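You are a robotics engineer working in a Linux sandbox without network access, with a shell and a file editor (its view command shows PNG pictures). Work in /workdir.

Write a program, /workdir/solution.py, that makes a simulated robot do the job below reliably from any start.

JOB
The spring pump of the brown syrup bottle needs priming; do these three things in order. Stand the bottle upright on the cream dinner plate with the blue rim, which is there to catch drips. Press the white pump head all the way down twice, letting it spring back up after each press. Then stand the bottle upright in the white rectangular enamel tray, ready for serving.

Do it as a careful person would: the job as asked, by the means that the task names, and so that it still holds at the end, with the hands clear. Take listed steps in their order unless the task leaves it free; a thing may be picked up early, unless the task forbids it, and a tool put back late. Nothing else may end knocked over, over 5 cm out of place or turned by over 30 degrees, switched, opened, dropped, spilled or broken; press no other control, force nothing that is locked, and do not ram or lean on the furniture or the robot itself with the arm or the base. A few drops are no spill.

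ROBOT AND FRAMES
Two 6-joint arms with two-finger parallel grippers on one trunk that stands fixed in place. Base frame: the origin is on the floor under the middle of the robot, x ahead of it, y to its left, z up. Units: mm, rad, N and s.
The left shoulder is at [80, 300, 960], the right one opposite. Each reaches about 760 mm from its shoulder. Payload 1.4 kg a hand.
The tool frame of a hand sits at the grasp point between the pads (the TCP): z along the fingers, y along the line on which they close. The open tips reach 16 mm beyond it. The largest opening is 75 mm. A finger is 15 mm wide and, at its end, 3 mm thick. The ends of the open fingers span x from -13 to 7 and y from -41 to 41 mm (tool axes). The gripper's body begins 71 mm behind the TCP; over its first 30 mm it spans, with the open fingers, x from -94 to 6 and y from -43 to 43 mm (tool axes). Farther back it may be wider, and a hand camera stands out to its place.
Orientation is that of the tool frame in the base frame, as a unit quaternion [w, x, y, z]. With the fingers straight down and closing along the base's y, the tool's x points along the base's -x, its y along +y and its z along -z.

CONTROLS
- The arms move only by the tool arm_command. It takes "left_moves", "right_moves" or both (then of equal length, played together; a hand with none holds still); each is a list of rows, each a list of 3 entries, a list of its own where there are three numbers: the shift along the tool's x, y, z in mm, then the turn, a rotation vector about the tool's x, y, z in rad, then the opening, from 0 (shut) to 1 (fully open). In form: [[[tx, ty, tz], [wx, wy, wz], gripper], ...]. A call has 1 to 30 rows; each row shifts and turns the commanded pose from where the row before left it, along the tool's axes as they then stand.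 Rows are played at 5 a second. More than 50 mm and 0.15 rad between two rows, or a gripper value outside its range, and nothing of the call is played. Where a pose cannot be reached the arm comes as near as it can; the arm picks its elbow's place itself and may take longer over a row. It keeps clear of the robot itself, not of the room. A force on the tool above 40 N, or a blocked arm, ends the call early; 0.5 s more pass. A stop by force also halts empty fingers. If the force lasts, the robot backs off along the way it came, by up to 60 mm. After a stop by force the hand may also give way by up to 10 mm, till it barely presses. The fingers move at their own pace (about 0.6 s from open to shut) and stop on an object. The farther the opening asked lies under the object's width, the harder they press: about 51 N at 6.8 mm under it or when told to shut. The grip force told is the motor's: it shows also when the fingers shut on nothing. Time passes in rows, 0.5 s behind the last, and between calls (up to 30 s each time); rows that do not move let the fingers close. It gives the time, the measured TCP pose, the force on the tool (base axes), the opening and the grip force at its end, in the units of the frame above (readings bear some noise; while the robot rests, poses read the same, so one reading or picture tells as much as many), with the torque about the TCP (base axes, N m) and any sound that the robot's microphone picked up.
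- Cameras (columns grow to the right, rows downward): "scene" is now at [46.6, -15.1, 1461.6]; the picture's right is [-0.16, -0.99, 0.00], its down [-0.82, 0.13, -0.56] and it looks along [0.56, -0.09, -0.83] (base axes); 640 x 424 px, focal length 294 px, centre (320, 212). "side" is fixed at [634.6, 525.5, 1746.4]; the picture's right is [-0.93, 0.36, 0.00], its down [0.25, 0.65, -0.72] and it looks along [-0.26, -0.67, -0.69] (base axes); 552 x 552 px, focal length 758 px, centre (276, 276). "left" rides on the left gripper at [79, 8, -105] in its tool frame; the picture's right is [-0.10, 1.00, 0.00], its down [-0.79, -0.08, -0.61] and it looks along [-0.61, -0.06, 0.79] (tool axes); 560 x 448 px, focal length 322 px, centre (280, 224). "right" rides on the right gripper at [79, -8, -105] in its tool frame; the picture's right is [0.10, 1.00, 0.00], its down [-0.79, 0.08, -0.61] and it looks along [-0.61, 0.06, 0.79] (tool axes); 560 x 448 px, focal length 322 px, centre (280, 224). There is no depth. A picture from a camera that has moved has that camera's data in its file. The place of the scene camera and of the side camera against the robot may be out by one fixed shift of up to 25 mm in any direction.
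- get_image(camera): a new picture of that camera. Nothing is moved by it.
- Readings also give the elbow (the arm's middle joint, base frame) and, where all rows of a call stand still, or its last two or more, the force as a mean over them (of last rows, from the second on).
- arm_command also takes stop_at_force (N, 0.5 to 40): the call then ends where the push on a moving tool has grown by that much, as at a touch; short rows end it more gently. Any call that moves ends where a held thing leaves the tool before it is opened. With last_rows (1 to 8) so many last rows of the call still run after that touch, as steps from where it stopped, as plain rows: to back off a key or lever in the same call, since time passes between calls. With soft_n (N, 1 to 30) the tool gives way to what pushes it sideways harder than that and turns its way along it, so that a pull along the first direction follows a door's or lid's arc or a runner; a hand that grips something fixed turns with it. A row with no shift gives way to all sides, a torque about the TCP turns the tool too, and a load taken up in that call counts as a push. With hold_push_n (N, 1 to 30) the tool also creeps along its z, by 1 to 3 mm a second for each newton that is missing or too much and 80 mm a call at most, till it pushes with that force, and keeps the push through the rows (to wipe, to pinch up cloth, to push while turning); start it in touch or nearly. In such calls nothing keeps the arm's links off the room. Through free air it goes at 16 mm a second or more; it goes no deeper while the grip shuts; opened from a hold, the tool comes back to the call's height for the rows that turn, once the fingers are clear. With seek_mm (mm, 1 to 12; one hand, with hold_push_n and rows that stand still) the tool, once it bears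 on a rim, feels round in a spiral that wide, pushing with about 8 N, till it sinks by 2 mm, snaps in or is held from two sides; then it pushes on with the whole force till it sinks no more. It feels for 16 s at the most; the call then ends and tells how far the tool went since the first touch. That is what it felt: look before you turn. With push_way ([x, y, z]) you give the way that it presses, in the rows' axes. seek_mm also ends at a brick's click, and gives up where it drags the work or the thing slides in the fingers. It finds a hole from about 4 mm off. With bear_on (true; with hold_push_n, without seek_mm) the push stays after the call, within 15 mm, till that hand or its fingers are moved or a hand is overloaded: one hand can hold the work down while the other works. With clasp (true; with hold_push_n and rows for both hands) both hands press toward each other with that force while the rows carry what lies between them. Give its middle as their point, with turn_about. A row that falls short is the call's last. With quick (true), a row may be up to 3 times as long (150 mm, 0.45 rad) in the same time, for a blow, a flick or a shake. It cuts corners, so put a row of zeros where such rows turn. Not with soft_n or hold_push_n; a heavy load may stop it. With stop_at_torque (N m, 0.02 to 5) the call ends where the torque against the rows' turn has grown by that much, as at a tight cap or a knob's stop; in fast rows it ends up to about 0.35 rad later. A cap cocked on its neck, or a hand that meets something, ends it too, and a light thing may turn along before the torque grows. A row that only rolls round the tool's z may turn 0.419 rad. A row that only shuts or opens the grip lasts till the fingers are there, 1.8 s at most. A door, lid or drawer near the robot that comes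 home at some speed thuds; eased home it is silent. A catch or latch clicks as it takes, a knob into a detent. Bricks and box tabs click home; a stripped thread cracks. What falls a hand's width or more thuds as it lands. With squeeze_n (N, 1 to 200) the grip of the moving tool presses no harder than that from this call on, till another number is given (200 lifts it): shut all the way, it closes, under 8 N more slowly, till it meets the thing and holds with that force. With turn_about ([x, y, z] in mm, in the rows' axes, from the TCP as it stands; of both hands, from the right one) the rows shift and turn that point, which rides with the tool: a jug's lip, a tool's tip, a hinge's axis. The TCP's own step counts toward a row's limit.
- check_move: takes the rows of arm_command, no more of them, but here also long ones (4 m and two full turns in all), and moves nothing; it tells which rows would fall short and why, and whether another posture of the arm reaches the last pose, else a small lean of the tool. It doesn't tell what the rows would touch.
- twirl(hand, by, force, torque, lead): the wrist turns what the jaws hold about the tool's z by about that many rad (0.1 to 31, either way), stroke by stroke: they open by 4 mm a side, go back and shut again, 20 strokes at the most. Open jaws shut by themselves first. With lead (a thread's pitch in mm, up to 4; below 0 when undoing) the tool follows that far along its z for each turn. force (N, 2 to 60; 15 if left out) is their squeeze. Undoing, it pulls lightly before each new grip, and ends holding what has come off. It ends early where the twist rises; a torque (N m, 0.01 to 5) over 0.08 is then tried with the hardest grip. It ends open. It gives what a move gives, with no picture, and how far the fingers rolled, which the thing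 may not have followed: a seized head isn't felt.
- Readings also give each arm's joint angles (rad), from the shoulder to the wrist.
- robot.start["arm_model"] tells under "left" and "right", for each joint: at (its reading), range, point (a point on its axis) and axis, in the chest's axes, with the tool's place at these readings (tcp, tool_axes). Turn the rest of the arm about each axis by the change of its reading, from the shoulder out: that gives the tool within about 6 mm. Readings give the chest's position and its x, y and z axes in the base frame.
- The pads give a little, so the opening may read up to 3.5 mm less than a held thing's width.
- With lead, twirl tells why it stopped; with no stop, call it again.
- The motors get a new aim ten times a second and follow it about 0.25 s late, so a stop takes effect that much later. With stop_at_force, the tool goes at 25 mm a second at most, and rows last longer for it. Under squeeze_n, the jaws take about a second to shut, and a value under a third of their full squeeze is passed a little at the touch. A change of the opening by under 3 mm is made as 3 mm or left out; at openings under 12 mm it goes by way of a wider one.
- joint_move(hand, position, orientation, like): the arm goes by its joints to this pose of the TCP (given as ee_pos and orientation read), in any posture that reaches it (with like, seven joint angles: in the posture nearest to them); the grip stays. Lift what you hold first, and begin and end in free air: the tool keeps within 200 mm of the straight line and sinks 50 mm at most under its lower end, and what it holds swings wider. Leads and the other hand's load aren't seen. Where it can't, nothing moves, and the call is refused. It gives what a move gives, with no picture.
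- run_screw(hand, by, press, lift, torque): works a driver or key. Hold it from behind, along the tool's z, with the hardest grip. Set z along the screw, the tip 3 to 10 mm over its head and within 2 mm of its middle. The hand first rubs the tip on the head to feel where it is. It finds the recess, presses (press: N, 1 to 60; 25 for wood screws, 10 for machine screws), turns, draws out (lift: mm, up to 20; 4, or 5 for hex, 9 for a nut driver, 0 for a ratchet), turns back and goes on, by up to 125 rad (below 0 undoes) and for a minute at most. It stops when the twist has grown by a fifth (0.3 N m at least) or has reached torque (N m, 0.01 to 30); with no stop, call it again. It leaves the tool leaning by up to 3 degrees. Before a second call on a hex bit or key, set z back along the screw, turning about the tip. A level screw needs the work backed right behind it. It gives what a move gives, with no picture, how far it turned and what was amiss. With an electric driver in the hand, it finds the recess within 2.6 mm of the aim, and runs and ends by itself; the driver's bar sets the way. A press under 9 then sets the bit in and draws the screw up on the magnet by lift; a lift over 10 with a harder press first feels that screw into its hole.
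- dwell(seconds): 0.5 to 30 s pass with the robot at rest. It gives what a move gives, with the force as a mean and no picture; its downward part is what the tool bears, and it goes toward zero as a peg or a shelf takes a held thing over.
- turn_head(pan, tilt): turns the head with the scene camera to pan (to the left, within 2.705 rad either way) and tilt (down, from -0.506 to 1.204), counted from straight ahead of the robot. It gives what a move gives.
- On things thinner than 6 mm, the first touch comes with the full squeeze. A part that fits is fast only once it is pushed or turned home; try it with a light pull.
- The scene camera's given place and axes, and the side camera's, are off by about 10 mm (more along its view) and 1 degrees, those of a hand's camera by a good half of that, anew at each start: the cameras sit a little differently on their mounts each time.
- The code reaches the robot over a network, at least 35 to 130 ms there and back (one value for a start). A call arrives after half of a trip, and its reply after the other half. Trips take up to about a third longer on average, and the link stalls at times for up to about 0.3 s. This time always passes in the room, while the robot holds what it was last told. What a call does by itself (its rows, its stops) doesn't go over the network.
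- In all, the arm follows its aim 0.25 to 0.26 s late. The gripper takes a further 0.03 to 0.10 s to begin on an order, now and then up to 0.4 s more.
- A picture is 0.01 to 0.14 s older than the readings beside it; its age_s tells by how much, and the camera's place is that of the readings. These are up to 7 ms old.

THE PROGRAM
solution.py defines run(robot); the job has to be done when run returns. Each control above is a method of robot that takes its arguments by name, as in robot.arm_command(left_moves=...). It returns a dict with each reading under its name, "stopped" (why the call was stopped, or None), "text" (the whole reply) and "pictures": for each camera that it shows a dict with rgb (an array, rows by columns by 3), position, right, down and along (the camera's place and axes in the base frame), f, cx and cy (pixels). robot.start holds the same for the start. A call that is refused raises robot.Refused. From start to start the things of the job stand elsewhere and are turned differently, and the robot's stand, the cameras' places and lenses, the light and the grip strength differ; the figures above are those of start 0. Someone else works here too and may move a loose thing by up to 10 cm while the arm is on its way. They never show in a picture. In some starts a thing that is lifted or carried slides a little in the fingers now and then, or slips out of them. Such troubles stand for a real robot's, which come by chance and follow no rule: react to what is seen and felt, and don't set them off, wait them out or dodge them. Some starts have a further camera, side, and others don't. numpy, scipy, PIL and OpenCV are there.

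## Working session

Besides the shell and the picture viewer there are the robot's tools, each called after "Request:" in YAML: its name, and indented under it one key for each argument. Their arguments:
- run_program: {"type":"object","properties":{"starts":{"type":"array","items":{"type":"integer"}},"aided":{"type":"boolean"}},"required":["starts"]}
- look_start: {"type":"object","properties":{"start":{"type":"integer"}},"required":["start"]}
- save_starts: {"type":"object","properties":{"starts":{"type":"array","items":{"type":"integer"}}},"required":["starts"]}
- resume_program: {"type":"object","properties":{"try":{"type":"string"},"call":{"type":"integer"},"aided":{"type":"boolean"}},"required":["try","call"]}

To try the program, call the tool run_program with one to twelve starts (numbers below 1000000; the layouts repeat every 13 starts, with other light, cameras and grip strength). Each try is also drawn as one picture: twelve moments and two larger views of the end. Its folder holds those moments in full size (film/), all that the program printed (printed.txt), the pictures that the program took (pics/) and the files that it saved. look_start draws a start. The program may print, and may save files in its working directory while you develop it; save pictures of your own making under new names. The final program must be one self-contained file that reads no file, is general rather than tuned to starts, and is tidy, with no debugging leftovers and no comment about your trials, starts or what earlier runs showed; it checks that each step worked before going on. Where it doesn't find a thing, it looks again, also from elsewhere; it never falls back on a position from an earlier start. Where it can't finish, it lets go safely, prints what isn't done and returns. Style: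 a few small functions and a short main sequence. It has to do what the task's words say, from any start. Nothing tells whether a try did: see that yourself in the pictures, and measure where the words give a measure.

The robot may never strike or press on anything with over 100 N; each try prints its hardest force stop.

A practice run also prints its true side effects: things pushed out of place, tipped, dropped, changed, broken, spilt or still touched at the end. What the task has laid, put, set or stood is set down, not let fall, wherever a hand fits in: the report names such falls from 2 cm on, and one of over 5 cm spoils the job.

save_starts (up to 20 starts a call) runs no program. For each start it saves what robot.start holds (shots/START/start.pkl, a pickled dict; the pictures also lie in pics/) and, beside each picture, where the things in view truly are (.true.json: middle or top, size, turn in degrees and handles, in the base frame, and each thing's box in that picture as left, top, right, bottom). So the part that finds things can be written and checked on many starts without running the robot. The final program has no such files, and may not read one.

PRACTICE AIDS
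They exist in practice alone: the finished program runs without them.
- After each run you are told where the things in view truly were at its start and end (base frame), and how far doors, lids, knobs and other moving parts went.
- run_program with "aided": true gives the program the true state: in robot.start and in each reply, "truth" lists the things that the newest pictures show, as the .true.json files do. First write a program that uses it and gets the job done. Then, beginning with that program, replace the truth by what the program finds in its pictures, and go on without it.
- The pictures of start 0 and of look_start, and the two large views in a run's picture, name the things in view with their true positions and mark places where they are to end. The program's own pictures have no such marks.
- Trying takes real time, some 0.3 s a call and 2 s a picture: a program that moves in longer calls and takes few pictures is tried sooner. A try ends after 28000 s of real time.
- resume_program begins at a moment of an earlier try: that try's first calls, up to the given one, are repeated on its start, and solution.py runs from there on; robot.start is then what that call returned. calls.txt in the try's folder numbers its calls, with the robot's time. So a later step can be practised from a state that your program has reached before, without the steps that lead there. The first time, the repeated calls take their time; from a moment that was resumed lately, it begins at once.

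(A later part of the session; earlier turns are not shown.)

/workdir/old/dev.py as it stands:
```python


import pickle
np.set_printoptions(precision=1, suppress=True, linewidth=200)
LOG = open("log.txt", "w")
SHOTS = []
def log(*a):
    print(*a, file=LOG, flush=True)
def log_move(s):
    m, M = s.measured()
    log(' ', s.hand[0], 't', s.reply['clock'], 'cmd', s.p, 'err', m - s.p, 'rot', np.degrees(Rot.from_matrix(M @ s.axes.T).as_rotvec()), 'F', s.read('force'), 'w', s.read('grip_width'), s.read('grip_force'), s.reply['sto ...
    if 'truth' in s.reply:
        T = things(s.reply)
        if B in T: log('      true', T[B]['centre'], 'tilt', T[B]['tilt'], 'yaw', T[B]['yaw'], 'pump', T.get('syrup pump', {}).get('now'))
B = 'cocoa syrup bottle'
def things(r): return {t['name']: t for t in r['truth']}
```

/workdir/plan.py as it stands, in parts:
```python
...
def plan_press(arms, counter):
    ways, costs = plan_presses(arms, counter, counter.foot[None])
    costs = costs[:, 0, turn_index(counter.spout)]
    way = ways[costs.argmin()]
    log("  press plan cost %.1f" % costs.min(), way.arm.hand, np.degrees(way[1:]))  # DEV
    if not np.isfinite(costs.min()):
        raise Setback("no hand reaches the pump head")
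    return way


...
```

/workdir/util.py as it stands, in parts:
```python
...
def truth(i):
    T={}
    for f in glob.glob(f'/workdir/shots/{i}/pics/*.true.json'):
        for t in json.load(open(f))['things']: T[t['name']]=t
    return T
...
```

```bash
cd /workdir && cat vis.py && cat dev.py && cat lg.sh
```

```text
from collections import namedtuple

import cv2
import numpy as np
from scipy.spatial.transform import Rotation as Rot

UP = np.array([0.0, 0.0, 1.0])
COUNTER = 900.0


def unit(v):
    return v / np.linalg.norm(v, axis=-1, keepdims=True)


def heading(az):
    return np.stack([np.cos(az), np.sin(az), 0 * az], -1)


def bearing(v):
    return np.arctan2(v[..., 1], v[..., 0])


def wrap(angle):
    return (angle + np.pi) % (2 * np.pi) - np.pi


def rotation(order, *angles):
    angles = np.stack(np.broadcast_arrays(*angles), -1)
    return Rot.from_euler(order, angles.reshape(-1, len(order))).as_matrix().reshape(*angles.shape[:-1], 3, 3)


def leaning(lean):
    return Rot.from_rotvec([lean[0], lean[1], 0]).as_matrix()


def grid(*ranges):
    return np.stack(np.meshgrid(*ranges, indexing="ij"), -1).reshape(-1, len(ranges))


def ramp(v, lo, hi):
    return np.clip((v - lo) / (hi - lo), 0, 1).astype(np.float32)


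def blur(img, sigma):
    return cv2.GaussianBlur(img.astype(np.float32), (0, 0), sigma)


class View:
    """A picture with the place of its camera."""

    def __init__(self, pic):
        self.rgb = np.asarray(pic["rgb"], np.float32)
        self.place = np.array(pic["position"], float)
        self.axes = np.array([pic["right"], pic["down"], pic["along"]], float).T
        self.f, self.centre = pic["f"], np.array([pic["cx"] - 0.5, pic["cy"] - 0.5])
        self.hidden = np.zeros(self.rgb.shape[:2], np.uint8)

    def pixels(self, points):
        d = (points - self.place) @ self.axes
        return self.centre + self.f * d[..., :2] / np.maximum(d[..., 2:], 1.0)

    def hide(self, points):
        """Leave out the part of the picture that a body with these corners covers."""
        corners = np.clip(self.pixels(points), -3000, 3000).round().astype(np.int32)
        cv2.fillConvexPoly(self.hidden, cv2.convexHull(corners), 1)

    def visible(self, img):
        img = img.copy()
        img[self.hidden > 0] = np.nan
        return img


def sample(img, px):
    """Values of img at the pixels px; NaN outside of the picture."""
    flat = px.reshape(-1, 2).astype(np.float32)
    padded = np.resize(flat, (len(flat) // 1024 + 1, 1024, 2))
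    out = cv2.remap(img, padded, None, cv2.INTER_LINEAR, borderValue=(np.nan,) * 4)
    return out.reshape(-1, *img.shape[2:])[:len(flat)].reshape(*px.shape[:-1], *img.shape[2:])


def edge_profiles(tone, strokes, reach):
    """Edge strength at each whole-pixel offset across short strokes (strokes x points x 2)."""
    along = unit(np.gradient(strokes, axis=1) + 1e-9)
    across = along[..., ::-1] * [1, -1]
    offsets = np.arange(-reach - 1, reach + 2)
    values = sample(tone, strokes[:, :, None] + across[:, :, None] * offsets[:, None])
    step = values[:, :, 2:] - values[:, :, :-2]
    strength = np.linalg.norm(step.mean(1), axis=-1) - 0.5 * np.linalg.norm(step.std(1), axis=-1)
    return np.maximum(strength, 0), across


def fit_outline(tone, outline, x, spread, prior=None, reaches=(8, 4)):
    """Shift the parameters x until the strokes of outline(x) lie on edges; also gives the share that does."""
    rng = np.random.default_rng(0)
    x, spread = np.array(x, float), np.array(spread, float)
    prior = prior or (lambda xs: 0)
    cov = np.diag(spread ** 2)
    for reach in reaches:
        strokes = outline(x)
        strength, across = edge_profiles(tone, strokes, reach)
        seen = np.isfinite(strength).any(1)
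        gain = np.nan_to_num(strength / (strength + 0.12))
        gain -= np.where(np.isfinite(strength), 0, -gain.mean(1, keepdims=True))
        slope = np.array([((outline(x + d) - strokes) * across).sum(-1).mean(1) * 100
                          for d in np.diag(spread / 100)]) / spread[:, None]
        mean, rows = np.zeros(len(x)), np.arange(len(strokes))
        for _ in range(9):
            tries = rng.multivariate_normal(mean, cov, 2500)
            at = np.clip(tries @ slope + reach, 0, 2 * reach - 1e-6)
            low = at.astype(int)
            fits = gain[rows, low] * (low + 1 - at) + gain[rows, low + 1] * (at - low)
            best = np.argsort(fits.sum(1) - prior(x + tries))[-60:]
            mean, cov = tries[best].mean(0), 1.5 * np.cov(tries[best].T)
        x, cov = x + mean, np.diag((spread / 4) ** 2)
    return x, fits[best[-1]][seen].mean() if seen.any() else 0.0


def tone_of(rgb):
    return blur(np.log(rgb + 25), 0.6)


def polyline(corners, pieces, points=7):
    """Strokes along straight lines between corners, pieces[i] of them on line i."""
    corners = np.asarray(corners, float)
    return np.concatenate([a + (b - a) * ((np.arange(n)[:, None] + np.linspace(0.08, 0.92, points)) / n)[..., None]
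                           for a, b, n in zip(corners, corners[1:], pieces)])


FINGER_OUTLINE = [(-38, 37.5, -29.6), (-5.7, 37.5, 16.6), (6, 37.5, 16), (6, 39.6, 17), (6, 44.5, -10.5), (6, 54, -34)]


def find_mount(pictures, place, axes):
    """The hand camera's place in the tool frame, from the open fingers, which all its pictures share."""
    view = View(pictures[0])
    view.place, view.axes = place, axes
    tone = np.mean([tone_of(View(p).rgb) for p in pictures], 0)
    half = polyline(FINGER_OUTLINE, (4, 1, 0, 3, 2))
    fingers = np.concatenate([half, half * [1, -1, 1]])

    def outline(x):
        return view.pixels((fingers - place - x[:3]) @ Rot.from_rotvec(x[3:]).as_matrix() + place)

    shifts = grid(*[np.arange(-18, 18.1, 1.2)] * 3)
    strokes = outline(np.zeros(6))
    across = unit(np.gradient(strokes, axis=1))[:, ::3, ::-1] * [1, -1] * np.repeat([1, -1], len(half))[:, None, None]
    px = view.pixels(fingers[:, ::3] - shifts[:, None, None])
    grey = blur(tone.mean(2), 1.0)
    rise = np.nan_to_num(sample(grey, px + 2 * across) - sample(grey, px - 2 * across)).mean(2)
    best = shifts[np.clip(rise, -0.1, 0.3).sum(1).argmax()]
    x, support = fit_outline(tone, outline, [*best, 0, 0, 0], [1, 1, 1, 0.006, 0.006, 0.006],
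                             lambda xs: 0.1 * ((xs[:, 3:] / 0.01) ** 2).sum(1), (5, 3))
    log("  mount", x[:3], "sup %.2f" % support)  # DEV
    return place + x[:3], Rot.from_rotvec(x[3:]).as_matrix() @ axes


BODY, NECK, COLLAR, HEAD, STEM = 40.0, 15.8, 18.0, 15.6, 4.9
SHOULDER, NECK_FOOT, COLLAR_FOOT, COLLAR_TOP, HEAD_FOOT, HEAD_TOP = 111.6, 135.9, 141.0, 154.0, 177.6, 188.7
SPOUT_HEIGHT, SPOUT_RADIUS, NOZZLE, LABEL_SPAN, STROKE = 184.0, 4.5, 105.0, 1.1, 16.0
GRIP = 147.0


def brownness(rgb):
    soft = blur(rgb, 0.8) + 4
    red = np.log(soft[..., 0] / soft[..., 1])
    return ramp(red, -0.15, 0.32) * ramp(red, 1.2, 0.65) * ramp(soft.mean(2), 95, 55)


def paleness(rgb, white):
    soft = blur(rgb, 0.8) + 4
    return ramp(np.log(soft.max(2) / soft.min(2)), 0.3, 0.15) * ramp(soft.mean(2), 0.6 * white, white)


def on_bottle(view, feet, marks, lean=(0, 0)):
    """Pixels of marks (radius, angle from the side facing the camera, height) on bottles with these feet."""
    turn = leaning(lean)
    az = bearing((view.place - feet) @ turn)
    return view.pixels(feet[:, None] + (marks[:, :1] * heading(az[:, None] + marks[:, 1]) + marks[:, 2:] * UP) @ turn.T)


def mean_seen(values, missing):
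    """Mean over the last axis, with a neutral value for what is not in view."""
    return np.where(np.isnan(values), missing, values).mean(-1)


def search_bottle(view, feet, white=None, lean=(0, 0)):
    """Of the given places for the bottle's foot, the one that looks most like it, and how much.

    white is the brightness of the pump in this camera; without it the glass alone counts."""
    brown, pale = view.visible(brownness(view.rgb)), view.visible(paleness(view.rgb, white or 255))
    grey = view.visible(blur(np.log(view.rgb.mean(2) + 25), 1.0))
    turns, sides = np.linspace(-1.2, 1.2, 5), [-1.45, 1.45]
    body, base = grid([BODY - 2], turns, [8, 35, 60, 85]), grid([BODY], turns, [1])
    shoulder = np.concatenate([grid([r], turns, [z]) for r, z in ((38, 101), (36, 112), (28, 121), (19, 130))])
    cap = np.concatenate([grid([COLLAR - 1], turns, [144, 151]), grid([HEAD - 1], turns[::2], [183]), [[STEM, 0, 168]]])
    flank = np.concatenate([grid([BODY], sides, [20, 50, 75, 100]), grid([31], sides, [121]), grid([22], sides, [130])])
    rim = np.concatenate([grid([r], sides, [z]) for r, z in ((COLLAR, 147), (STEM, 162), (STEM, 169), (HEAD, 183))])
    seam = grid([COLLAR], turns[1:4], [COLLAR_FOOT])
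    out, up = np.array([3, 0, 0]), np.array([0, 0, 3])

    def score(part):
        def at(img, marks):
            return sample(img, on_bottle(view, part, marks, lean))
        glass = (0.6 * mean_seen(at(brown, body), 0.5) + mean_seen(at(brown, shoulder), 0.3)
                 - mean_seen(at(brown, flank + 2 * out), 0.4)
                 + 0.7 * mean_seen(ramp(abs(at(grey, flank + out) - at(grey, flank - out)), 0, 0.5), 0.3)
                 + 0.5 * mean_seen(ramp(at(grey, base + out - up) - at(grey, base - out + up), 0, 0.8), 0.4))
        if white is None:
            return glass
        return (glass + mean_seen(at(pale - brown, cap), 0)
                + 0.7 * mean_seen(ramp(abs(at(grey, rim + out) - at(grey, rim - out)), 0, 0.3), 0)
                + 0.4 * mean_seen(ramp(at(grey, seam + up) - at(grey, seam - up), 0, 0.6), 0))

    scores = np.concatenate([score(part) for part in np.array_split(feet, len(feet) // 8000 + 1)])
    return feet[scores.argmax()], scores.max()


def bottle_strokes(eye, sunk):
    """The bottle's edges in its own frame as they lie for eye, with the pump head sunk by so much."""
    far, az = np.hypot(eye[0], eye[1]), bearing(eye)
    low, top = HEAD_FOOT - sunk, HEAD_TOP - sunk

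    def flanks(start, end, pieces):
        r, z = np.moveaxis(polyline([start, end], [pieces]), -1, 0)
        turn = np.arccos(np.clip((r + (start[0] - end[0]) / (end[1] - start[1]) * (z - eye[2])) / far, -0.9, 0.9))
        return [r[..., None] * heading(az + side * turn) + z[..., None] * UP for side in (-1, 1)]

    def arc(r, z, middle):
        return [r * heading(az + polyline([[middle - 1.2], [middle + 1.2]], [3])[..., 0]) + z * UP]

    return np.concatenate(
        flanks((BODY, 10), (BODY, 106), 5) + flanks((35, 116.6), (17, 134.7), 2)
        + flanks((COLLAR, COLLAR_FOOT), (COLLAR, COLLAR_TOP), 2) + flanks((STEM, COLLAR_TOP), (STEM, low), 2)
        + flanks((HEAD, low), (HEAD, top), 2) + arc(BODY, 1, 0) + arc(COLLAR, COLLAR_FOOT, 0)
        + [stroke for r, z in ((COLLAR, COLLAR_TOP), (HEAD, low), (HEAD, top)) for middle in (0, np.pi)
           for stroke in arc(r, z, middle)])


def in_sight(strokes, eye, sunk):
    """Which of the bottle's strokes the bottle itself does not hide from eye."""
    heights = np.repeat([SHOULDER, NECK_FOOT, COLLAR_FOOT, COLLAR_TOP, HEAD_FOOT - sunk, HEAD_TOP - sunk], 2)
    radii = [BODY, BODY, NECK, NECK, NECK, COLLAR, COLLAR, STEM, STEM, HEAD, HEAD, 0]
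    rays = strokes[:, 1::2, None] + unit(eye - strokes[:, 1::2, None]) * np.arange(2, 90, 2)[:, None]
    return (np.hypot(rays[..., 0], rays[..., 1]) > np.interp(rays[..., 2], heights, radii) - 0.7).all((1, 2))


Fit = namedtuple("Fit", "collar lean sunk support")


def fit_bottle(view, collars, slack, lean=(0, 0), sunk=None):
    """From guesses of the collar's place, the best fit; the lean is free by slack, the head if sunk is given."""
    def posed(x):
        turn = leaning(x[3:5])
        foot = x[:3] - GRIP * turn[:, 2]
        return foot, turn, turn.T @ (view.place - foot)

    def fit(x):
        eye = posed(x)[2]
        shown = in_sight(bottle_strokes(eye, x[5]), eye, x[5])

        def outline(x):
            foot, turn, eye = posed(x)
            return view.pixels(foot + bottle_strokes(eye, x[5])[shown] @ turn.T)
        x, support = fit_outline(tone, outline, x, [5, 5, 4, 0.04, 0.04, 1e-3 if sunk is None else 3],
                                 lambda xs: 0.2 * (((xs[:, 3:5] - lean) / slack) ** 2).sum(1), (12, 7, 4))
        return Fit(x[:3], x[3:5], x[5], support)

    tone = view.visible(tone_of(view.rgb))
    return max((fit(np.array([*collar, *lean, sunk or 0])) for collar in collars), key=lambda found: found.support)


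def find_spout(view, foot):
    """The spout's azimuth, from the pale bar itself and from the label, which is on the same side."""
    azimuths, turns = np.radians(np.arange(-180, 180, 2)), np.linspace(-1.25, 1.25, 21)
    marks = on_bottle(view, foot[None], grid([BODY - 1], turns, np.arange(30, 86, 5)))
    label = ramp(mean_seen(sample(1 - brownness(view.rgb), marks).reshape(len(turns), -1), 0.45), 0.2, 0.7) - 0.5
    off_label = abs(wrap(bearing(view.place - foot) + turns - azimuths[:, None]))
    agreement = (ramp(off_label, LABEL_SPAN + 0.15, LABEL_SPAN - 0.15) * label).mean(1)
    head = foot + SPOUT_HEIGHT * UP
    bars = view.pixels(head + heading(azimuths)[:, None] * np.linspace(24, 100, 24)[:, None])
    reach = int(view.f * SPOUT_RADIUS / np.linalg.norm(head - view.place) + 1.5)
    strength = np.nan_to_num(edge_profiles(tone_of(view.rgb), bars.reshape(-1, 12, 2), reach)[0])
    edges = (strength / (strength + 0.15)).reshape(len(azimuths), 2, -1).mean(1)
    pale = mean_seen(sample(paleness(view.rgb, 150), bars), 0)
    score = 3 * agreement + pale + edges[:, :reach].max(1) + edges[:, reach + 1:].max(1)
    log_curve(score)  # DEV
    return azimuths[score.argmax()]


import pickle, time
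np.set_printoptions(precision=1, suppress=True, linewidth=200)
LOG = open("log.txt", "w")
KEPT = open("kept.pkl", "wb")
SHOTS = open("shots.pkl", "wb")
B = "cocoa syrup bottle"
TRUE, COUNT = {}, [0]
def log(*a):
    print(*a, file=LOG, flush=True)
def log_curve(s): pass
def keep(tag, item):
    pass
def dev_start(robot):
    def wrapped(name):
        f = getattr(robot, name)
        def g(**k):
            r = f(**k); COUNT[0] += 1
            if "truth" in r:
                for t in r["truth"]:
                    if t["name"] in TRUE and t["name"] != B and "centre" in t and np.linalg.norm(np.subtract(t["centre"], TRUE[t["name"]]["centre"])) > 2.5 and "pump" not in t["name"]:
                        log("  MOVED", COUNT[0], t["name"], TRUE[t["name"]]["centre"], t["centre"])
                TRUE.update({t["name"]: t for t in r["truth"]})
            if name == "get_image":
                pickle.dump(dict(n=COUNT[0], camera=k["camera"], true={n: TRUE.get(n) for n in (B, "dirty plate", "enamel tray", "syrup pump")}, reads={a: b for a, b in r.items() if a.startswith(("left_", "right_"))}), SHOTS); SHOTS.flush()
            return r
        setattr(robot, name, g)
    for name in ("joint_move", "arm_command", "get_image", "turn_head", "dwell"): wrapped(name)
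def truth_text():
    if B not in TRUE: return ""
    t = TRUE[B]
    return "| true %s tilt %s yaw %s pump %s" % (t["centre"], t["tilt"], t["yaw"], TRUE.get("syrup pump", {}).get("now"))
def log_move(s):
    heard = [l for l in s.reply["text"].split("\n") if "sound" in l or "hear" in l]
    log("   ", COUNT[0], s.hand[0], "t", s.reply["clock"], "p", s.p, "az %.0f pi %.0f" % (np.degrees(s.az), np.degrees(s.pitch)), "err", s.read("ee_pos") - s.p, "load %.1f" % s.load,
        "w", s.read("grip_width"), s.reply["stopped"] or "", heard or "", truth_text())
def log_sight(arm, view, tcp, last, first, fit):
    T = rotation("Z", -arm.az)
    log("  sight", COUNT[0], T @ leaning(fit.lean).T @ (fit.collar - tcp), "jump", T @ (fit.collar - last.collar), "lean", np.degrees(T[:2, :2] @ fit.lean), "sunk %.1f sup %.2f (first %.2f)" % (fit.sunk, fit.support, first.support), truth_text())
    pickle.dump(dict(n=COUNT[0], hand=arm.hand, az=arm.az, pitch=arm.pitch, load=arm.load, place=view.place, axes=view.axes, hidden=np.packbits(view.hidden), tcp=tcp, last=tuple(last), fit=tuple(fit), true=TRUE.get(B), pump=TRUE.get("syrup pump")), KEPT); KEPT.flush()
def log_survey(c):
    log("SURVEY", COUNT[0], "foot", c.foot, "spout %.0f" % np.degrees(c.spout), "plate", c.plate.middle, "tray", c.tray.middle, "rel plate", (c.foot - c.plate.middle)[:2], "rel tray", (c.foot - c.tray.middle)[:2])
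    if B in TRUE and "dirty plate" in TRUE and "enamel tray" in TRUE:
        log("   true rel plate", np.subtract(TRUE[B]["centre"], TRUE["dirty plate"]["centre"])[:2], "rel tray", np.subtract(TRUE[B]["centre"], TRUE["enamel tray"]["centre"])[:2], truth_text())
def log_true(robot, tag, spot):
    log("  " + tag, "spot", spot, "rel plate", np.subtract(TRUE[B]["centre"], TRUE["dirty plate"]["centre"])[:2] if "dirty plate" in TRUE else "", "rel tray", np.subtract(TRUE[B]["centre"], TRUE["enamel tray"]["centre"])[:2] if "enamel tray" in TRUE else "")
#!/bin/bash
# compact log: lg.sh run pattern before after
grep -vE "dish|bottle \[|mount" runs/$1/log.txt | grep -E -B${3:-8} -A${4:-0} "$2" | sed -E 's/ t [0-9.]+ p/ /; s/true //; s/stopped \(.*measured one/STOP/; s/\.0([],])/\1/g; s/\(first [0-9.]+\)//' | tr -s ' ' | cut -c1-170
```

```bash
cd /workdir && cat t_plan.py && cat util.py && ls runs | tail -30 && cat runs/018_start2/printed.txt | head -30
```

```text
for f in ('vis','scene','arm','plan'): exec(open(f+'.py').read())
from util import *
import time,sys
np.set_printoptions(precision=1,suppress=True,linewidth=200)
def log(*a):
    if 'plan' in a[0]: print(*a)
def keep(*a): pass
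log_curve=log_survey=keep
class R: pass
ims=[]
for i in range(13):
    r=R(); r.start=start(i); arms=[Arm(r,h) for h in SIDE]
    pic=pickle.load(open(f'runs/004_start{i}/log.pkl','rb'))[0]['pic'] if i<12 else r.start['pictures']['scene']
    c=Counter(r); t=time.time(); v=View(pic); print(i,c.read(v),'%.1fs'%(time.time()-t),'foot',c.foot,'spout %.0f'%np.degrees(c.spout),'plate',c.plate.middle,'walls',c.wall(-1),c.wall(1))
    im=pic['rgb'].copy(); sp,room=c.free_spots()
    for p,m in zip(v.pixels(sp),room): cv2.circle(im,tuple(p.round().astype(int).tolist()),2,(0,255,0) if m>80 else (255,0,0),-1)
    ims.append(im[60:330,60:600])
    t=time.time()
    for n in range(3):
        k=plan_carry(arms,c,*plate_goals(arms,c)); c.foot,c.spout=k.spot,c.spout+k.put_az-k.pick_az
        for a in arms: a.offset=np.array([*(truth(i)['dirty plate']['centre'][:2]-c.plate.middle[:2]),10])
        if k.spot[2]>COUNTER: break
    w=plan_press(arms,c)
    0 and print('     lever',levers(w.arm.hand,w.arm.joints(k.spot+w.arm.offset+200*UP,w.az,w.pitch))[3:],'%.1fs'%(time.time()-t))
    for n in range(3):
        k=plan_carry(arms,c,*tray_goals(c.tray)); c.foot,c.spout=k.spot,c.spout+k.put_az-k.pick_az
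        if k.spot[2]>COUNTER: break
sheet(ims[:12],3,'pics/v1.png')
import pickle,json,glob,numpy as np,cv2
from PIL import Image
def start(i): return pickle.load(open(f'/workdir/shots/{i}/start.pkl','rb'))
def truth(i):
    T={}
    for f in glob.glob(f'/workdir/shots/{i}/pics/*.true.json'):
        for t in json.load(open(f))['things']: T[t['name']]=t
    return T
def loadpic(path):
    p=json.load(open(path.replace('.png','.json')))
    for k in ('position','right','down','along'): p[k]=np.array(p[k],float)
    p['rgb']=np.array(Image.open(path).convert('RGB'))
    return p
def proj(p,P):
    d=np.asarray(P,float)-p['position']
    z=d@p['along']
    return np.stack([p['cx']+p['f']*(d@p['right'])/z,p['cy']+p['f']*(d@p['down'])/z],-1)
def ray(p,u,v):
    return p['along']+p['right']*(u-p['cx'])/p['f']+p['down']*(v-p['cy'])/p['f']
def sheet(ims,cols,path):
    h=max(i.shape[0] for i in ims); w=max(i.shape[1] for i in ims)
    rows=(len(ims)+cols-1)//cols
    W=np.zeros((rows*h,cols*w,3),np.uint8)
    for k,i in enumerate(ims):
        if i.ndim==2: i=np.dstack([i]*3)
        W[(k//cols)*h:(k//cols)*h+i.shape[0],(k%cols)*w:(k%cols)*w+i.shape[1]]=i
    Image.fromarray(W).save(path)
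def load(p):
    out=[]
    with open(p,'rb') as f:
        while True:
            try: out.append(pickle.load(f))
            except EOFError: return out
def shots(run):
    "(file, shot record, following log text) for each picture of a dev run"
    S=load(run+'/shots.pkl')
    files=sorted((f for f in glob.glob(run+'/pics/*.png') if not f.split('/')[-1].startswith('000')),key=lambda f:int(f.split('/')[-1].split('_')[0]))
    return list(zip(files,S))
def surveys(run):
    ns={int(l.split()[1]) for l in open(run+'/log.txt') if l.startswith('SURVEY')}
    return [(f,s) for f,s in shots(run) if s['n'] in ns]
007_start2
008_start2
009_start2
010_start2
011_start2
011_start4
011_start8
012_start2
013_start2
014_start4
015_start4
016_start0
016_start1
016_start2
016_start3
016_start4
016_start5
017_start10
017_start11
017_start12
017_start6
017_start7
017_start8
017_start9
018_start10
018_start11
018_start2
018_start6
018_start8
018_start9
Setback: the left arm was stopped (stopped (left hand): the held thing left the tool; the commanded pose is now the measured one).
Setback: the hand's camera does not make out the bottle.
Setback: the hand's camera does not make out the bottle.
Setback: the hand's camera does not make out the bottle.
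Setback: the hand's camera does not make out the bottle.
Setback: the hand's camera does not make out the bottle.
Setback: the hand's camera does not make out the bottle.
Setback: the plate is not to be seen.
Setback: the plate is not to be seen.
Setback: the plate is not to be seen.
Setback: the plate is not to be seen.
Setback: the plate is not to be seen.
Not done: stand the bottle in the tray
```

```bash
cd /workdir && grep -h "bottle \[" runs/01[678]_start*/log.txt | awk '{for(i=1;i<=NF;i++) if($i=="score") print $(i+1), $(i+3)}' | sort -n | head -30; grep "bottle \[" runs/018_start2/log.txt
```

```text
2.09 0.48
2.09 0.48
2.11 0.48
2.11 0.50
2.12 0.58
2.13 0.45
2.14 0.54
2.14 0.58
2.15 0.57
2.16 0.44
2.16 0.46
2.16 0.56
2.16 0.56
2.17 0.45
2.17 0.48
2.17 0.59
2.17 0.59
2.19 0.48
2.19 0.58
2.20 0.48
2.20 0.56
2.20 0.57
2.20 0.61
2.20 0.61
2.21 0.55
2.21 0.57
2.21 0.63
2.22 0.54
2.22 0.57
2.22 0.57
  bottle [490.  36. 900.] score 3.19 sup 0.62 lean [-0.6 -0.3]
  bottle [ 595. -176.  900.] score 3.47 sup 0.77 lean [-0.1  0. ]
  bottle [ 590. -168.  900.] score 3.42 sup 0.76 lean [-0.2 -0.1]
  bottle [ 590. -168.  900.] score 3.40 sup 0.77 lean [ 0. -0.]
  bottle [ 590. -168.  900.] score 3.17 sup 0.73 lean [0. 0.]
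  bottle [ 590. -168.  900.] score 3.11 sup 0.74 lean [0.1 0.1]
  bottle [300. -72. 900.] score 2.19 sup 0.48 lean [0.8 0.4]
  bottle [300. -72. 900.] score 2.23 sup 0.56 lean [-0.6  0.4]
  bottle [300. -72. 900.] score 2.13 sup 0.45 lean [-0.7  1.1]
  bottle [300. -72. 900.] score 2.22 sup 0.57 lean [0.1 0.3]
  bottle [300. -72. 900.] score 2.14 sup 0.58 lean [-0.5 -0.3]
  bottle [300. -72. 900.] score 2.22 sup 0.57 lean [0.  0.4]
  bottle [300. -72. 900.] score 2.16 sup 0.46 lean [0.6 0.7]
  bottle [305. -72. 900.] score 2.24 sup 0.60 lean [-1.1  0.5]
  bottle [305. -80. 900.] score 2.21 sup 0.55 lean [-0.2  0.9]
  bottle [300. -64. 900.] score 2.29 sup 0.51 lean [-1.1 -0.4]
  bottle [300. -72. 900.] score 2.11 sup 0.50 lean [-0.4  1. ]
  bottle [300. -72. 900.] score 2.19 sup 0.58 lean [0.2 0.4]
  bottle [300. -72. 900.] score 2.17 sup 0.48 lean [-0.5  1.2]
  bottle [300. -72. 900.] score 2.22 sup 0.57 lean [-0.5  0.3]
  bottle [300. -72. 900.] score 2.16 sup 0.44 lean [-0.2  0.3]
  bottle [305. -72. 900.] score 2.22 sup 0.54 lean [0.  0.6]
  bottle [300. -84. 900.] score 2.16 sup 0.56 lean [0.2 1.2]
  bottle [300. -64. 900.] score 2.27 sup 0.47 lean [-0.1  0.6]
  bottle [300. -72. 900.] score 2.20 sup 0.61 lean [-0.1  0.4]
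  bottle [300. -72. 900.] score 2.17 sup 0.45 lean [-0.9  1.2]
  bottle [300. -72. 900.] score 2.21 sup 0.63 lean [-2.3  1.2]
  bottle [305. -80. 900.] score 2.14 sup 0.54 lean [-0.7 -0.1]
  bottle [300. -64. 900.] score 2.28 sup 0.51 lean [0.4 0.3]
  bottle [300. -72. 900.] score 2.17 sup 0.59 lean [0.  0.2]
  bottle [300. -72. 900.] score 2.09 sup 0.48 lean [0.5 0.9]
  bottle [300. -72. 900.] score 2.23 sup 0.57 lean [0.3 0.3]
  bottle [305. -80. 900.] score 2.20 sup 0.56 lean [-0.2  0.9]
  bottle [300. -64. 900.] score 2.20 sup 0.48 lean [0.2 0.4]
  bottle [300. -72. 900.] score 2.12 sup 0.58 lean [-0.5 -0.1]
  bottle [300. -72. 900.] score 2.11 sup 0.48 lean [-0.1  0.7]
  bottle [305. -72. 900.] score 2.20 sup 0.57 lean [-0.9  0. ]
  bottle [305. -80. 900.] score 2.16 sup 0.56 lean [-0.3  0.5]
  bottle [300. -64. 900.] score 2.28 sup 0.46 lean [-0.2  0.6]
  bottle [300. -72. 900.] score 2.20 sup 0.61 lean [-0.2  0.1]
  bottle [300. -72. 900.] score 2.09 sup 0.48 lean [0.3 1.1]
  bottle [300. -72. 900.] score 2.17 sup 0.59 lean [0.2 0.1]
  bottle [305. -80. 900.] score 2.21 sup 0.57 lean [-0.5  1. ]
  bottle [300. -64. 900.] score 2.26 sup 0.46 lean [ 0. -1.]
  bottle [300. -72. 900.] score 2.15 sup 0.57 lean [-0.4  0.2]
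```

```bash
cd /workdir && for d in runs/01[678]_start*; do echo -n "$d: "; grep "bottle \[" $d/log.txt | grep -v "\[30[05]\." | sed -E 's/.*\[ *([-0-9.]+) +([-0-9.]+) +900\.\] score ([0-9.]+) sup ([0-9.]+).*/\1\/\3\/\4/' | tr '\n' ' '; echo; done; python3 - <<'E'
from util import *
for i in range(20):
    T=truth(i); print(i, T['cocoa syrup bottle']['centre'], T['dirty plate']['centre'], T['enamel tray']['centre'])
E
```

```text
runs/016_start0: 400./2.64/0.62 405./2.56/0.59 390./2.86/0.63 485./2.74/0.66 485./2.64/0.66 470./3.10/0.73 
runs/016_start1: 510./2.86/0.65 500./3.25/0.73 580./3.40/0.74 575./3.23/0.73 560./3.58/0.76 565./3.34/0.79 525./3.35/0.69 
runs/016_start2: 490./3.20/0.63 605./3.30/0.81 610./3.36/0.80 585./3.59/0.80 585./3.63/0.81 585./3.55/0.80 585./3.36/0.78 585./3.25/0.81 585./3.20/0.80 585./3.07/0.79 585./3.01/0.77 585./2.97/0.75 
runs/016_start3: 465./2.93/0.68 565./3.13/0.73 565./3.04/0.71 565./2.83/0.71 460./2.62/0.67 
runs/016_start4: 615./3.55/0.85 455./3.12/0.74 455./3.11/0.71 460./3.08/0.73 
runs/016_start5: 630./3.75/0.84 495./2.89/0.73 495./2.76/0.73 450./3.12/0.68 490./3.38/0.73 
runs/017_start10: 500./2.94/0.56 540./2.85/0.60 540./2.88/0.59 540./2.89/0.60 540./2.87/0.61 540./2.89/0.60 525./3.12/0.71 570./3.39/0.68 
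runs/017_start11: 575./3.46/0.67 745./3.36/0.69 735./3.30/0.68 735./3.31/0.70 735./3.09/0.67 735./3.12/0.69 735./3.16/0.69 570./3.35/0.65 625./3.63/0.74 
runs/017_start12: 660./3.50/0.81 435./2.91/0.68 435./2.91/0.68 435./2.94/0.68 435./2.74/0.71 435./2.82/0.70 435./2.83/0.71 460./3.02/0.67 
runs/017_start6: 635./2.84/0.77 635./2.84/0.77 635./2.86/0.76 635./2.84/0.77 635./2.87/0.76 635./2.87/0.78 635./2.86/0.77 635./2.86/0.76 635./2.86/0.76 635./2.86/0.76 635./2.87/0.76 635./2.85/0.78 
runs/017_start7: 470./3.21/0.57 585./3.46/0.73 585./3.47/0.73 585./3.48/0.74 585./3.48/0.73 500./3.35/0.71 525./3.34/0.68 
runs/017_start8: 420./2.74/0.72 395./2.67/0.67 395./2.69/0.66 395./2.68/0.67 395./2.67/0.66 395./2.70/0.66 395./2.68/0.66 395./2.67/0.66 395./2.68/0.66 395./2.69/0.66 395./2.68/0.65 395./2.71/0.66 
runs/017_start9: 450./2.85/0.62 450./2.86/0.62 440./3.01/0.73 440./3.04/0.73 440./3.06/0.71 440./3.09/0.71 440./3.07/0.72 440./3.07/0.74 470./3.11/0.71 
runs/018_start10: 500./2.96/0.57 565./3.09/0.67 540./3.08/0.62 540./3.05/0.61 540./3.09/0.60 540./3.07/0.60 530./3.05/0.73 575./3.44/0.70 
runs/018_start11: 575./3.46/0.67 750./3.28/0.68 735./3.21/0.67 730./3.19/0.68 740./3.03/0.67 735./3.00/0.66 735./3.04/0.66 575./3.26/0.65 640./3.59/0.76 630./3.53/0.73 
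runs/018_start2: 490./3.19/0.62 595./3.47/0.77 590./3.42/0.76 590./3.40/0.77 590./3.17/0.73 590./3.11/0.74 
runs/018_start6: 635./2.84/0.77 570./2.55/0.72 570./2.54/0.72 570./2.48/0.71 570./2.47/0.72 525./2.83/0.69 
runs/018_start8: 420./2.74/0.72 420./2.71/0.71 430./2.68/0.71 430./2.68/0.70 430./2.68/0.70 430./2.65/0.69 490./2.86/0.70 
runs/018_start9: 450./2.84/0.61 450./3.00/0.72 450./2.99/0.72 450./2.95/0.75 450./2.96/0.74 465./3.03/0.70 
0 [421.0, -81.0, 977.0] [505.0, -417.0, 912.0] [496.0, 88.0, 915.0]
1 [504.0, -47.0, 977.0] [584.0, -318.0, 912.0] [496.0, 313.0, 915.0]
2 [501.0, 35.0, 977.0] [606.0, -176.0, 912.0] [494.0, 437.0, 915.0]
3 [485.0, 40.0, 977.0] [600.0, -278.0, 912.0] [473.0, 305.0, 915.0]
4 [608.0, -24.0, 977.0] [473.0, -305.0, 912.0] [459.0, 285.0, 915.0]
5 [638.0, 77.0, 977.0] [517.0, -259.0, 912.0] [496.0, 319.0, 915.0]
6 [632.0, -68.0, 977.0] [561.0, -295.0, 912.0] [527.0, 213.0, 915.0]
7 [463.0, -53.0, 977.0] [581.0, -341.0, 912.0] [516.0, 361.0, 915.0]
8 [413.0, -80.0, 977.0] [431.0, -315.0, 912.0] [459.0, 268.0, 915.0]
9 [472.0, 55.0, 977.0] [467.0, -273.0, 912.0] [502.0, 351.0, 915.0]
10 [504.0, 22.0, 977.0] [542.0, -326.0, 912.0] [572.0, 254.0, 915.0]
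11 [541.0, -45.0, 977.0] [689.0, -293.0, 912.0] [592.0, 277.0, 915.0]
12 [662.0, 89.0, 977.0] [434.0, -157.0, 912.0] [473.0, 210.0, 915.0]
13 [421.0, -81.0, 977.0] [505.0, -417.0, 912.0] [496.0, 88.0, 915.0]
14 [504.0, -47.0, 977.0] [584.0, -318.0, 912.0] [496.0, 313.0, 915.0]
15 [501.0, 35.0, 977.0] [606.0, -176.0, 912.0] [494.0, 437.0, 915.0]
16 [485.0, 40.0, 977.0] [600.0, -278.0, 912.0] [473.0, 305.0, 915.0]
17 [608.0, -24.0, 977.0] [473.0, -305.0, 912.0] [459.0, 285.0, 915.0]
18 [638.0, 77.0, 977.0] [517.0, -259.0, 912.0] [496.0, 319.0, 915.0]
19 [632.0, -68.0, 977.0] [561.0, -295.0, 912.0] [527.0, 213.0, 915.0]
```

```bash
cd /workdir && for d in runs/01[678]_start*; do echo "$d: "; grep -E "plan cost|SURVEY|SETBACK" $d/log.txt | sed -E 's/SURVEY [0-9]+ foot.*spout (-?[0-9]+).*/S\1/; s/  plan cost/C/; s/  press plan cost/P/; s/ [0-9]+ relays//; s/SETBACK (.{25}).*/!\1/' | tr -s ' ' | tr '\n' ';' | cut -c1-600; echo; done
```

```text
runs/016_start0: 
S-164;C 4.7 left [ 7. -85. -20.] [ 400. -225. 900.];S-98;C 2.1 right [ 7. -10. 0.] [ 478.5 -376.3 905. ];S-90;P 0.4 right [ 45. -35.];S-88;C 1.5 right [ 14. -15. 40.] [463.7 92.7 907. ];S-32;

runs/016_start1: 
S-154;C 4.9 left [ 14. -75. 0.] [510.1 -31.5 900. ];S-76;C 2.4 right [14. 5. 10.] [ 567.9 -286.5 905. ];S-32;P 0.5 right [ 37. -40.];S-32;C 3.0 right [14. 0. 20.] [ 550. -100. 900.];S-50;C 1.5 left [ 14. -40. 5.] [506. 335.9 907. ];!the left arm was stopped ;S-44;C 1.5 left [ 14. -35. 0.] [505.7 335.7 907. ];S-12;

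runs/016_start2: 
S-70;C 2.7 right [14. 10. 30.] [ 578.1 -165.6 905. ];S-52;C 2.6 right [14. 5. 25.] [ 574.3 -169.9 905. ];S-22;C 2.5 right [14. 10. 20.] [ 572.3 -175.9 905. ];S-12;P 1.0 right [30. 50.];!the right arm was stopped;S-10;P 0.9 right [30. 45.];!the right arm was stopped;S-10;P 0.9 right [30. 45.];!the right arm was stopped;S-14;P 0.8 right [30. 45.];!the right arm was stopped;S-12;P 1.0 right [30. 40.];!the right arm was stopped;S-12;P 1.0 right [25. 50.];!the right arm was stopped;S-10;P 0.8 right [30. 45.];!the right arm was stopped;S-10;P 1.0 right [25. 50.];!the bottle has been moved;S-10;P 1.2

runs/016_start3: 
S122;C 2.2 right [14. 45. -5.] [ 558.7 -305.9 905. ];S72;P 1.0 right [ 25. -40.];!the right arm was stopped;S80;P 1.0 right [37. 20.];S80;C 3.1 right [ 0. 0. 55.] [448.4 255. 907. ];S130;

runs/016_start4: 
S0;C 1.8 right [14. 25. -5.] [ 452.6 -311.8 905. ];S-30;P 0.3 right [53. 0.];S-30;C 2.4 right [ 0. 5. 55.] [442.7 262.8 907. ];S14;

runs/016_start5: 
S62;C 2.3 right [ 0. 35. 5.] [ 484. -265.8 905. ];S32;P 0.4 right [ 45. -20.];S32;C 3.1 right [14. 10. 30.] [450. 0. 900.];S56;C 1.5 left [ 14. -25. 5.] [480.3 324.2 907. ];S80;

runs/017_start10: 
S136;C 2.3 right [14. 55. 10.] [ 533.2 -333.5 905. ];S88;S88;P 0.9 right [45. 10.];!the right arm was stopped;S88;P 1.3 right [ 37. -30.];S88;S90;C 5.9 right [14. 10. -5.] [ 525. -100. 900.];S72;C 2.4 left [ 7. -20. -20.] [571.3 275. 907. ];S-134;

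runs/017_start11: 
S-24;C 7.5 right [ 0. 40. 20.] [ 724.8 -304.4 905. ];S-46;C 5.3 right [ 7. 20. 20.] [ 722.9 -304.2 905. ];S-44;S-46;P 3.1 right [20. 25.];!the hand's camera does no;S-44;P 3.4 right [ 10. -35.];S-42;S-42;C 4.1 right [14. 10. 40.] [576. -54.9 900. ];S-16;C 1.7 left [ 14. -50. -20.] [623. 277.9 907. ];S16;

runs/017_start12: 
S-62;C 1.9 left [ 7. -35. -60.] [ 432.4 -135.2 905. ];S-94;S-94;P 0.3 right [45. 30.];!the right arm was stopped;S-94;P 0.6 right [45. 15.];!the right arm was stopped;S-94;P 1.0 right [45. 0.];S-92;S-92;C 1.5 left [ 14. -65. -20.] [465.2 225.1 907. ];S-46;

runs/017_start6: 
S-178;C 7.2 right [ 0. 70. 20.] [ 569.6 -287.3 905. ];!a pose is out of the righ;S-178;C 7.2 right [ 0. 70. 20.] [ 569.4 -287.8 905. ];!a pose is out of the righ;S-178;C 7.2 right [ 0. 70. 20.] [ 569.4 -287.8 905. ];!a pose is out of the righ;S-178;C 7.2 right [ 0. 70. 20.] [ 569.4 -287.8 905. ];!a pose is out of the righ;S-178;C 7.2 right [ 0. 70. 20.] [ 569.4 -287.8 905. ];!a pose is out of the righ;S-178;C 7.2 right [ 0. 70. 20.] [ 569.4 -287.8 905. ];!a pose is out of the righ;S-178;C 7.2 right [ 0. 70. 20.] [ 569.4 -287.8 905. ];!a pose is out of the righ;S-178;C 7.2 right [ 0. 70. 20.] [

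runs/017_start7: 
S-6;C 2.8 right [14. 40. 15.] [ 579.7 -324. 905. ];S-28;S-28;P 1.1 right [37. 10.];S-28;S-28;C 3.5 right [14. 10. 30.] [ 500. -125. 900.];S-8;C 1.7 left [ 14. -60. -5.] [518.3 386.1 907. ];S44;

runs/017_start8: 
S106;C 1.8 right [14. 30. 5.] [ 435.5 -351. 905. ];!the bottle may have been ;S104;C 3.5 right [21. 30. 0.] [ 435.7 -349. 905. ];!the bottle may have been ;S102;C 2.0 right [14. 45. 15.] [ 435.7 -349. 905. ];!the bottle may have been ;S104;C 2.3 right [ 7. 15. 10.] [ 440.9 -349. 905. ];!a pose is out of the righ;S102;C 3.8 right [ 21. 60. -20.] [ 424.2 -339.3 905. ];!the bottle may have been ;S102;C 3.6 right [14. 45. 0.] [ 430.8 -347.2 905. ];!the bottle may have been ;S102;C 3.8 right [14. 15. 0.] [ 435.7 -349. 905. ];!the bottle may have been ;S102;C 4.1 right [0. 0. 0.] [ 440.9 -349. 905. 

runs/017_start9: 
S-70;C 2.4 left [ 0. -40. -70.] [ 440.9 -262.3 905. ];!the bottle may have been ;S-70;C 2.6 left [ 0. -55. -70.] [ 435.7 -262.3 905. ];S-82;S-82;P 0.2 right [45. 25.];!the hand's camera does no;S-82;P 0.4 right [45. 10.];!the right arm was stopped;S-82;P 0.8 right [45. -5.];S-80;S-80;C 2.5 left [ 0. -70. -10.] [461.6 339.1 907. ];S-22;

runs/018_start10: 
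S136;C 3.0 right [14. 65. 0.] [ 528.3 -331.3 905. ];!the bottle may have been ;S126;C 3.9 right [ 7. 45. 0.] [ 533.2 -333.1 905. ];S80;S78;P 1.1 right [45. 0.];S80;S80;C 5.2 right [14. 0. -5.] [ 525. -100. 900.];S74;C 2.5 left [ 7. -15. -20.] [570.3 275.2 907. ];S-134;

runs/018_start11: 
S-24;C 7.4 right [ 0. 40. 20.] [ 724.8 -304.4 905. ];S-42;C 5.0 right [ 7. 20. 20.] [ 723.4 -304.3 905. ];S-46;S-46;P 3.1 right [20. 25.];!the right arm was stopped;S-44;P 3.5 right [ 10. -35.];!the right arm was stopped;S-46;S-46;C 4.1 right [14. 10. 40.] [576. -54.9 900. ];S-18;C 1.7 left [ 7. -50. -20.] [623. 277.9 907. ];!the bottle has been moved;S-14;C 2.0 left [ 7. -65. -20.] [623. 277.9 907. ];S32;

runs/018_start2: 
S-70;C 3.5 right [14. 10. 30.] [ 586.7 -169. 905. ];S-48;C 2.8 right [14. 30. 30.] [ 584.7 -167.6 905. ];S-48;S-48;P 1.1 right [25. 55.];S-48;S-48;C 2.9 left [ 0. -50. 0.] [486.1 443.7 907. ];!the left arm was stopped ;S26;C 1.7 left [ 7. -65. 0.] [481.1 446.5 907. ];!the hand's camera does no;S26;C 2.6 left [ 14. -35. -5.] [486.6 444.3 907. ];!the hand's camera does no;S18;C 2.4 left [ 0. -80. -5.] [486.3 444.5 907. ];!the hand's camera does no;S20;C 2.7 left [ 14. -65. -5.] [488.9 445.8 907. ];!the hand's camera does no;S26;C 2.8 left [ 14. -50. 0.] [481. 446.8 907. ];!the hand's camera does

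runs/018_start6: 
S-178;C 7.0 right [ 0. 70. 20.] [ 569.6 -287.3 905. ];S136;S136;P 0.7 right [30. 30.];S136;S136;C 2.9 right [ 0. 40. 65.] [520.8 204.2 907. ];S156;

runs/018_start8: 
S106;C 1.8 right [14. 30. 5.] [ 435.5 -351. 905. ];!the bottle may have been ;S106;C 1.9 right [14. 45. 15.] [ 435.3 -350.8 905. ];S78;S78;P 0.3 right [53. 10.];S78;S78;C 2.5 right [ 0. 15. 70.] [476. 227. 907.];S130;

runs/018_start9: 
S-70;C 2.4 left [ 0. -40. -75.] [ 440.9 -262.3 905. ];S-102;S-102;P 0.2 right [45. 25.];S-102;S-104;C 2.6 left [ 0. -65. -10.] [461.6 339.1 907. ];S-48;
```

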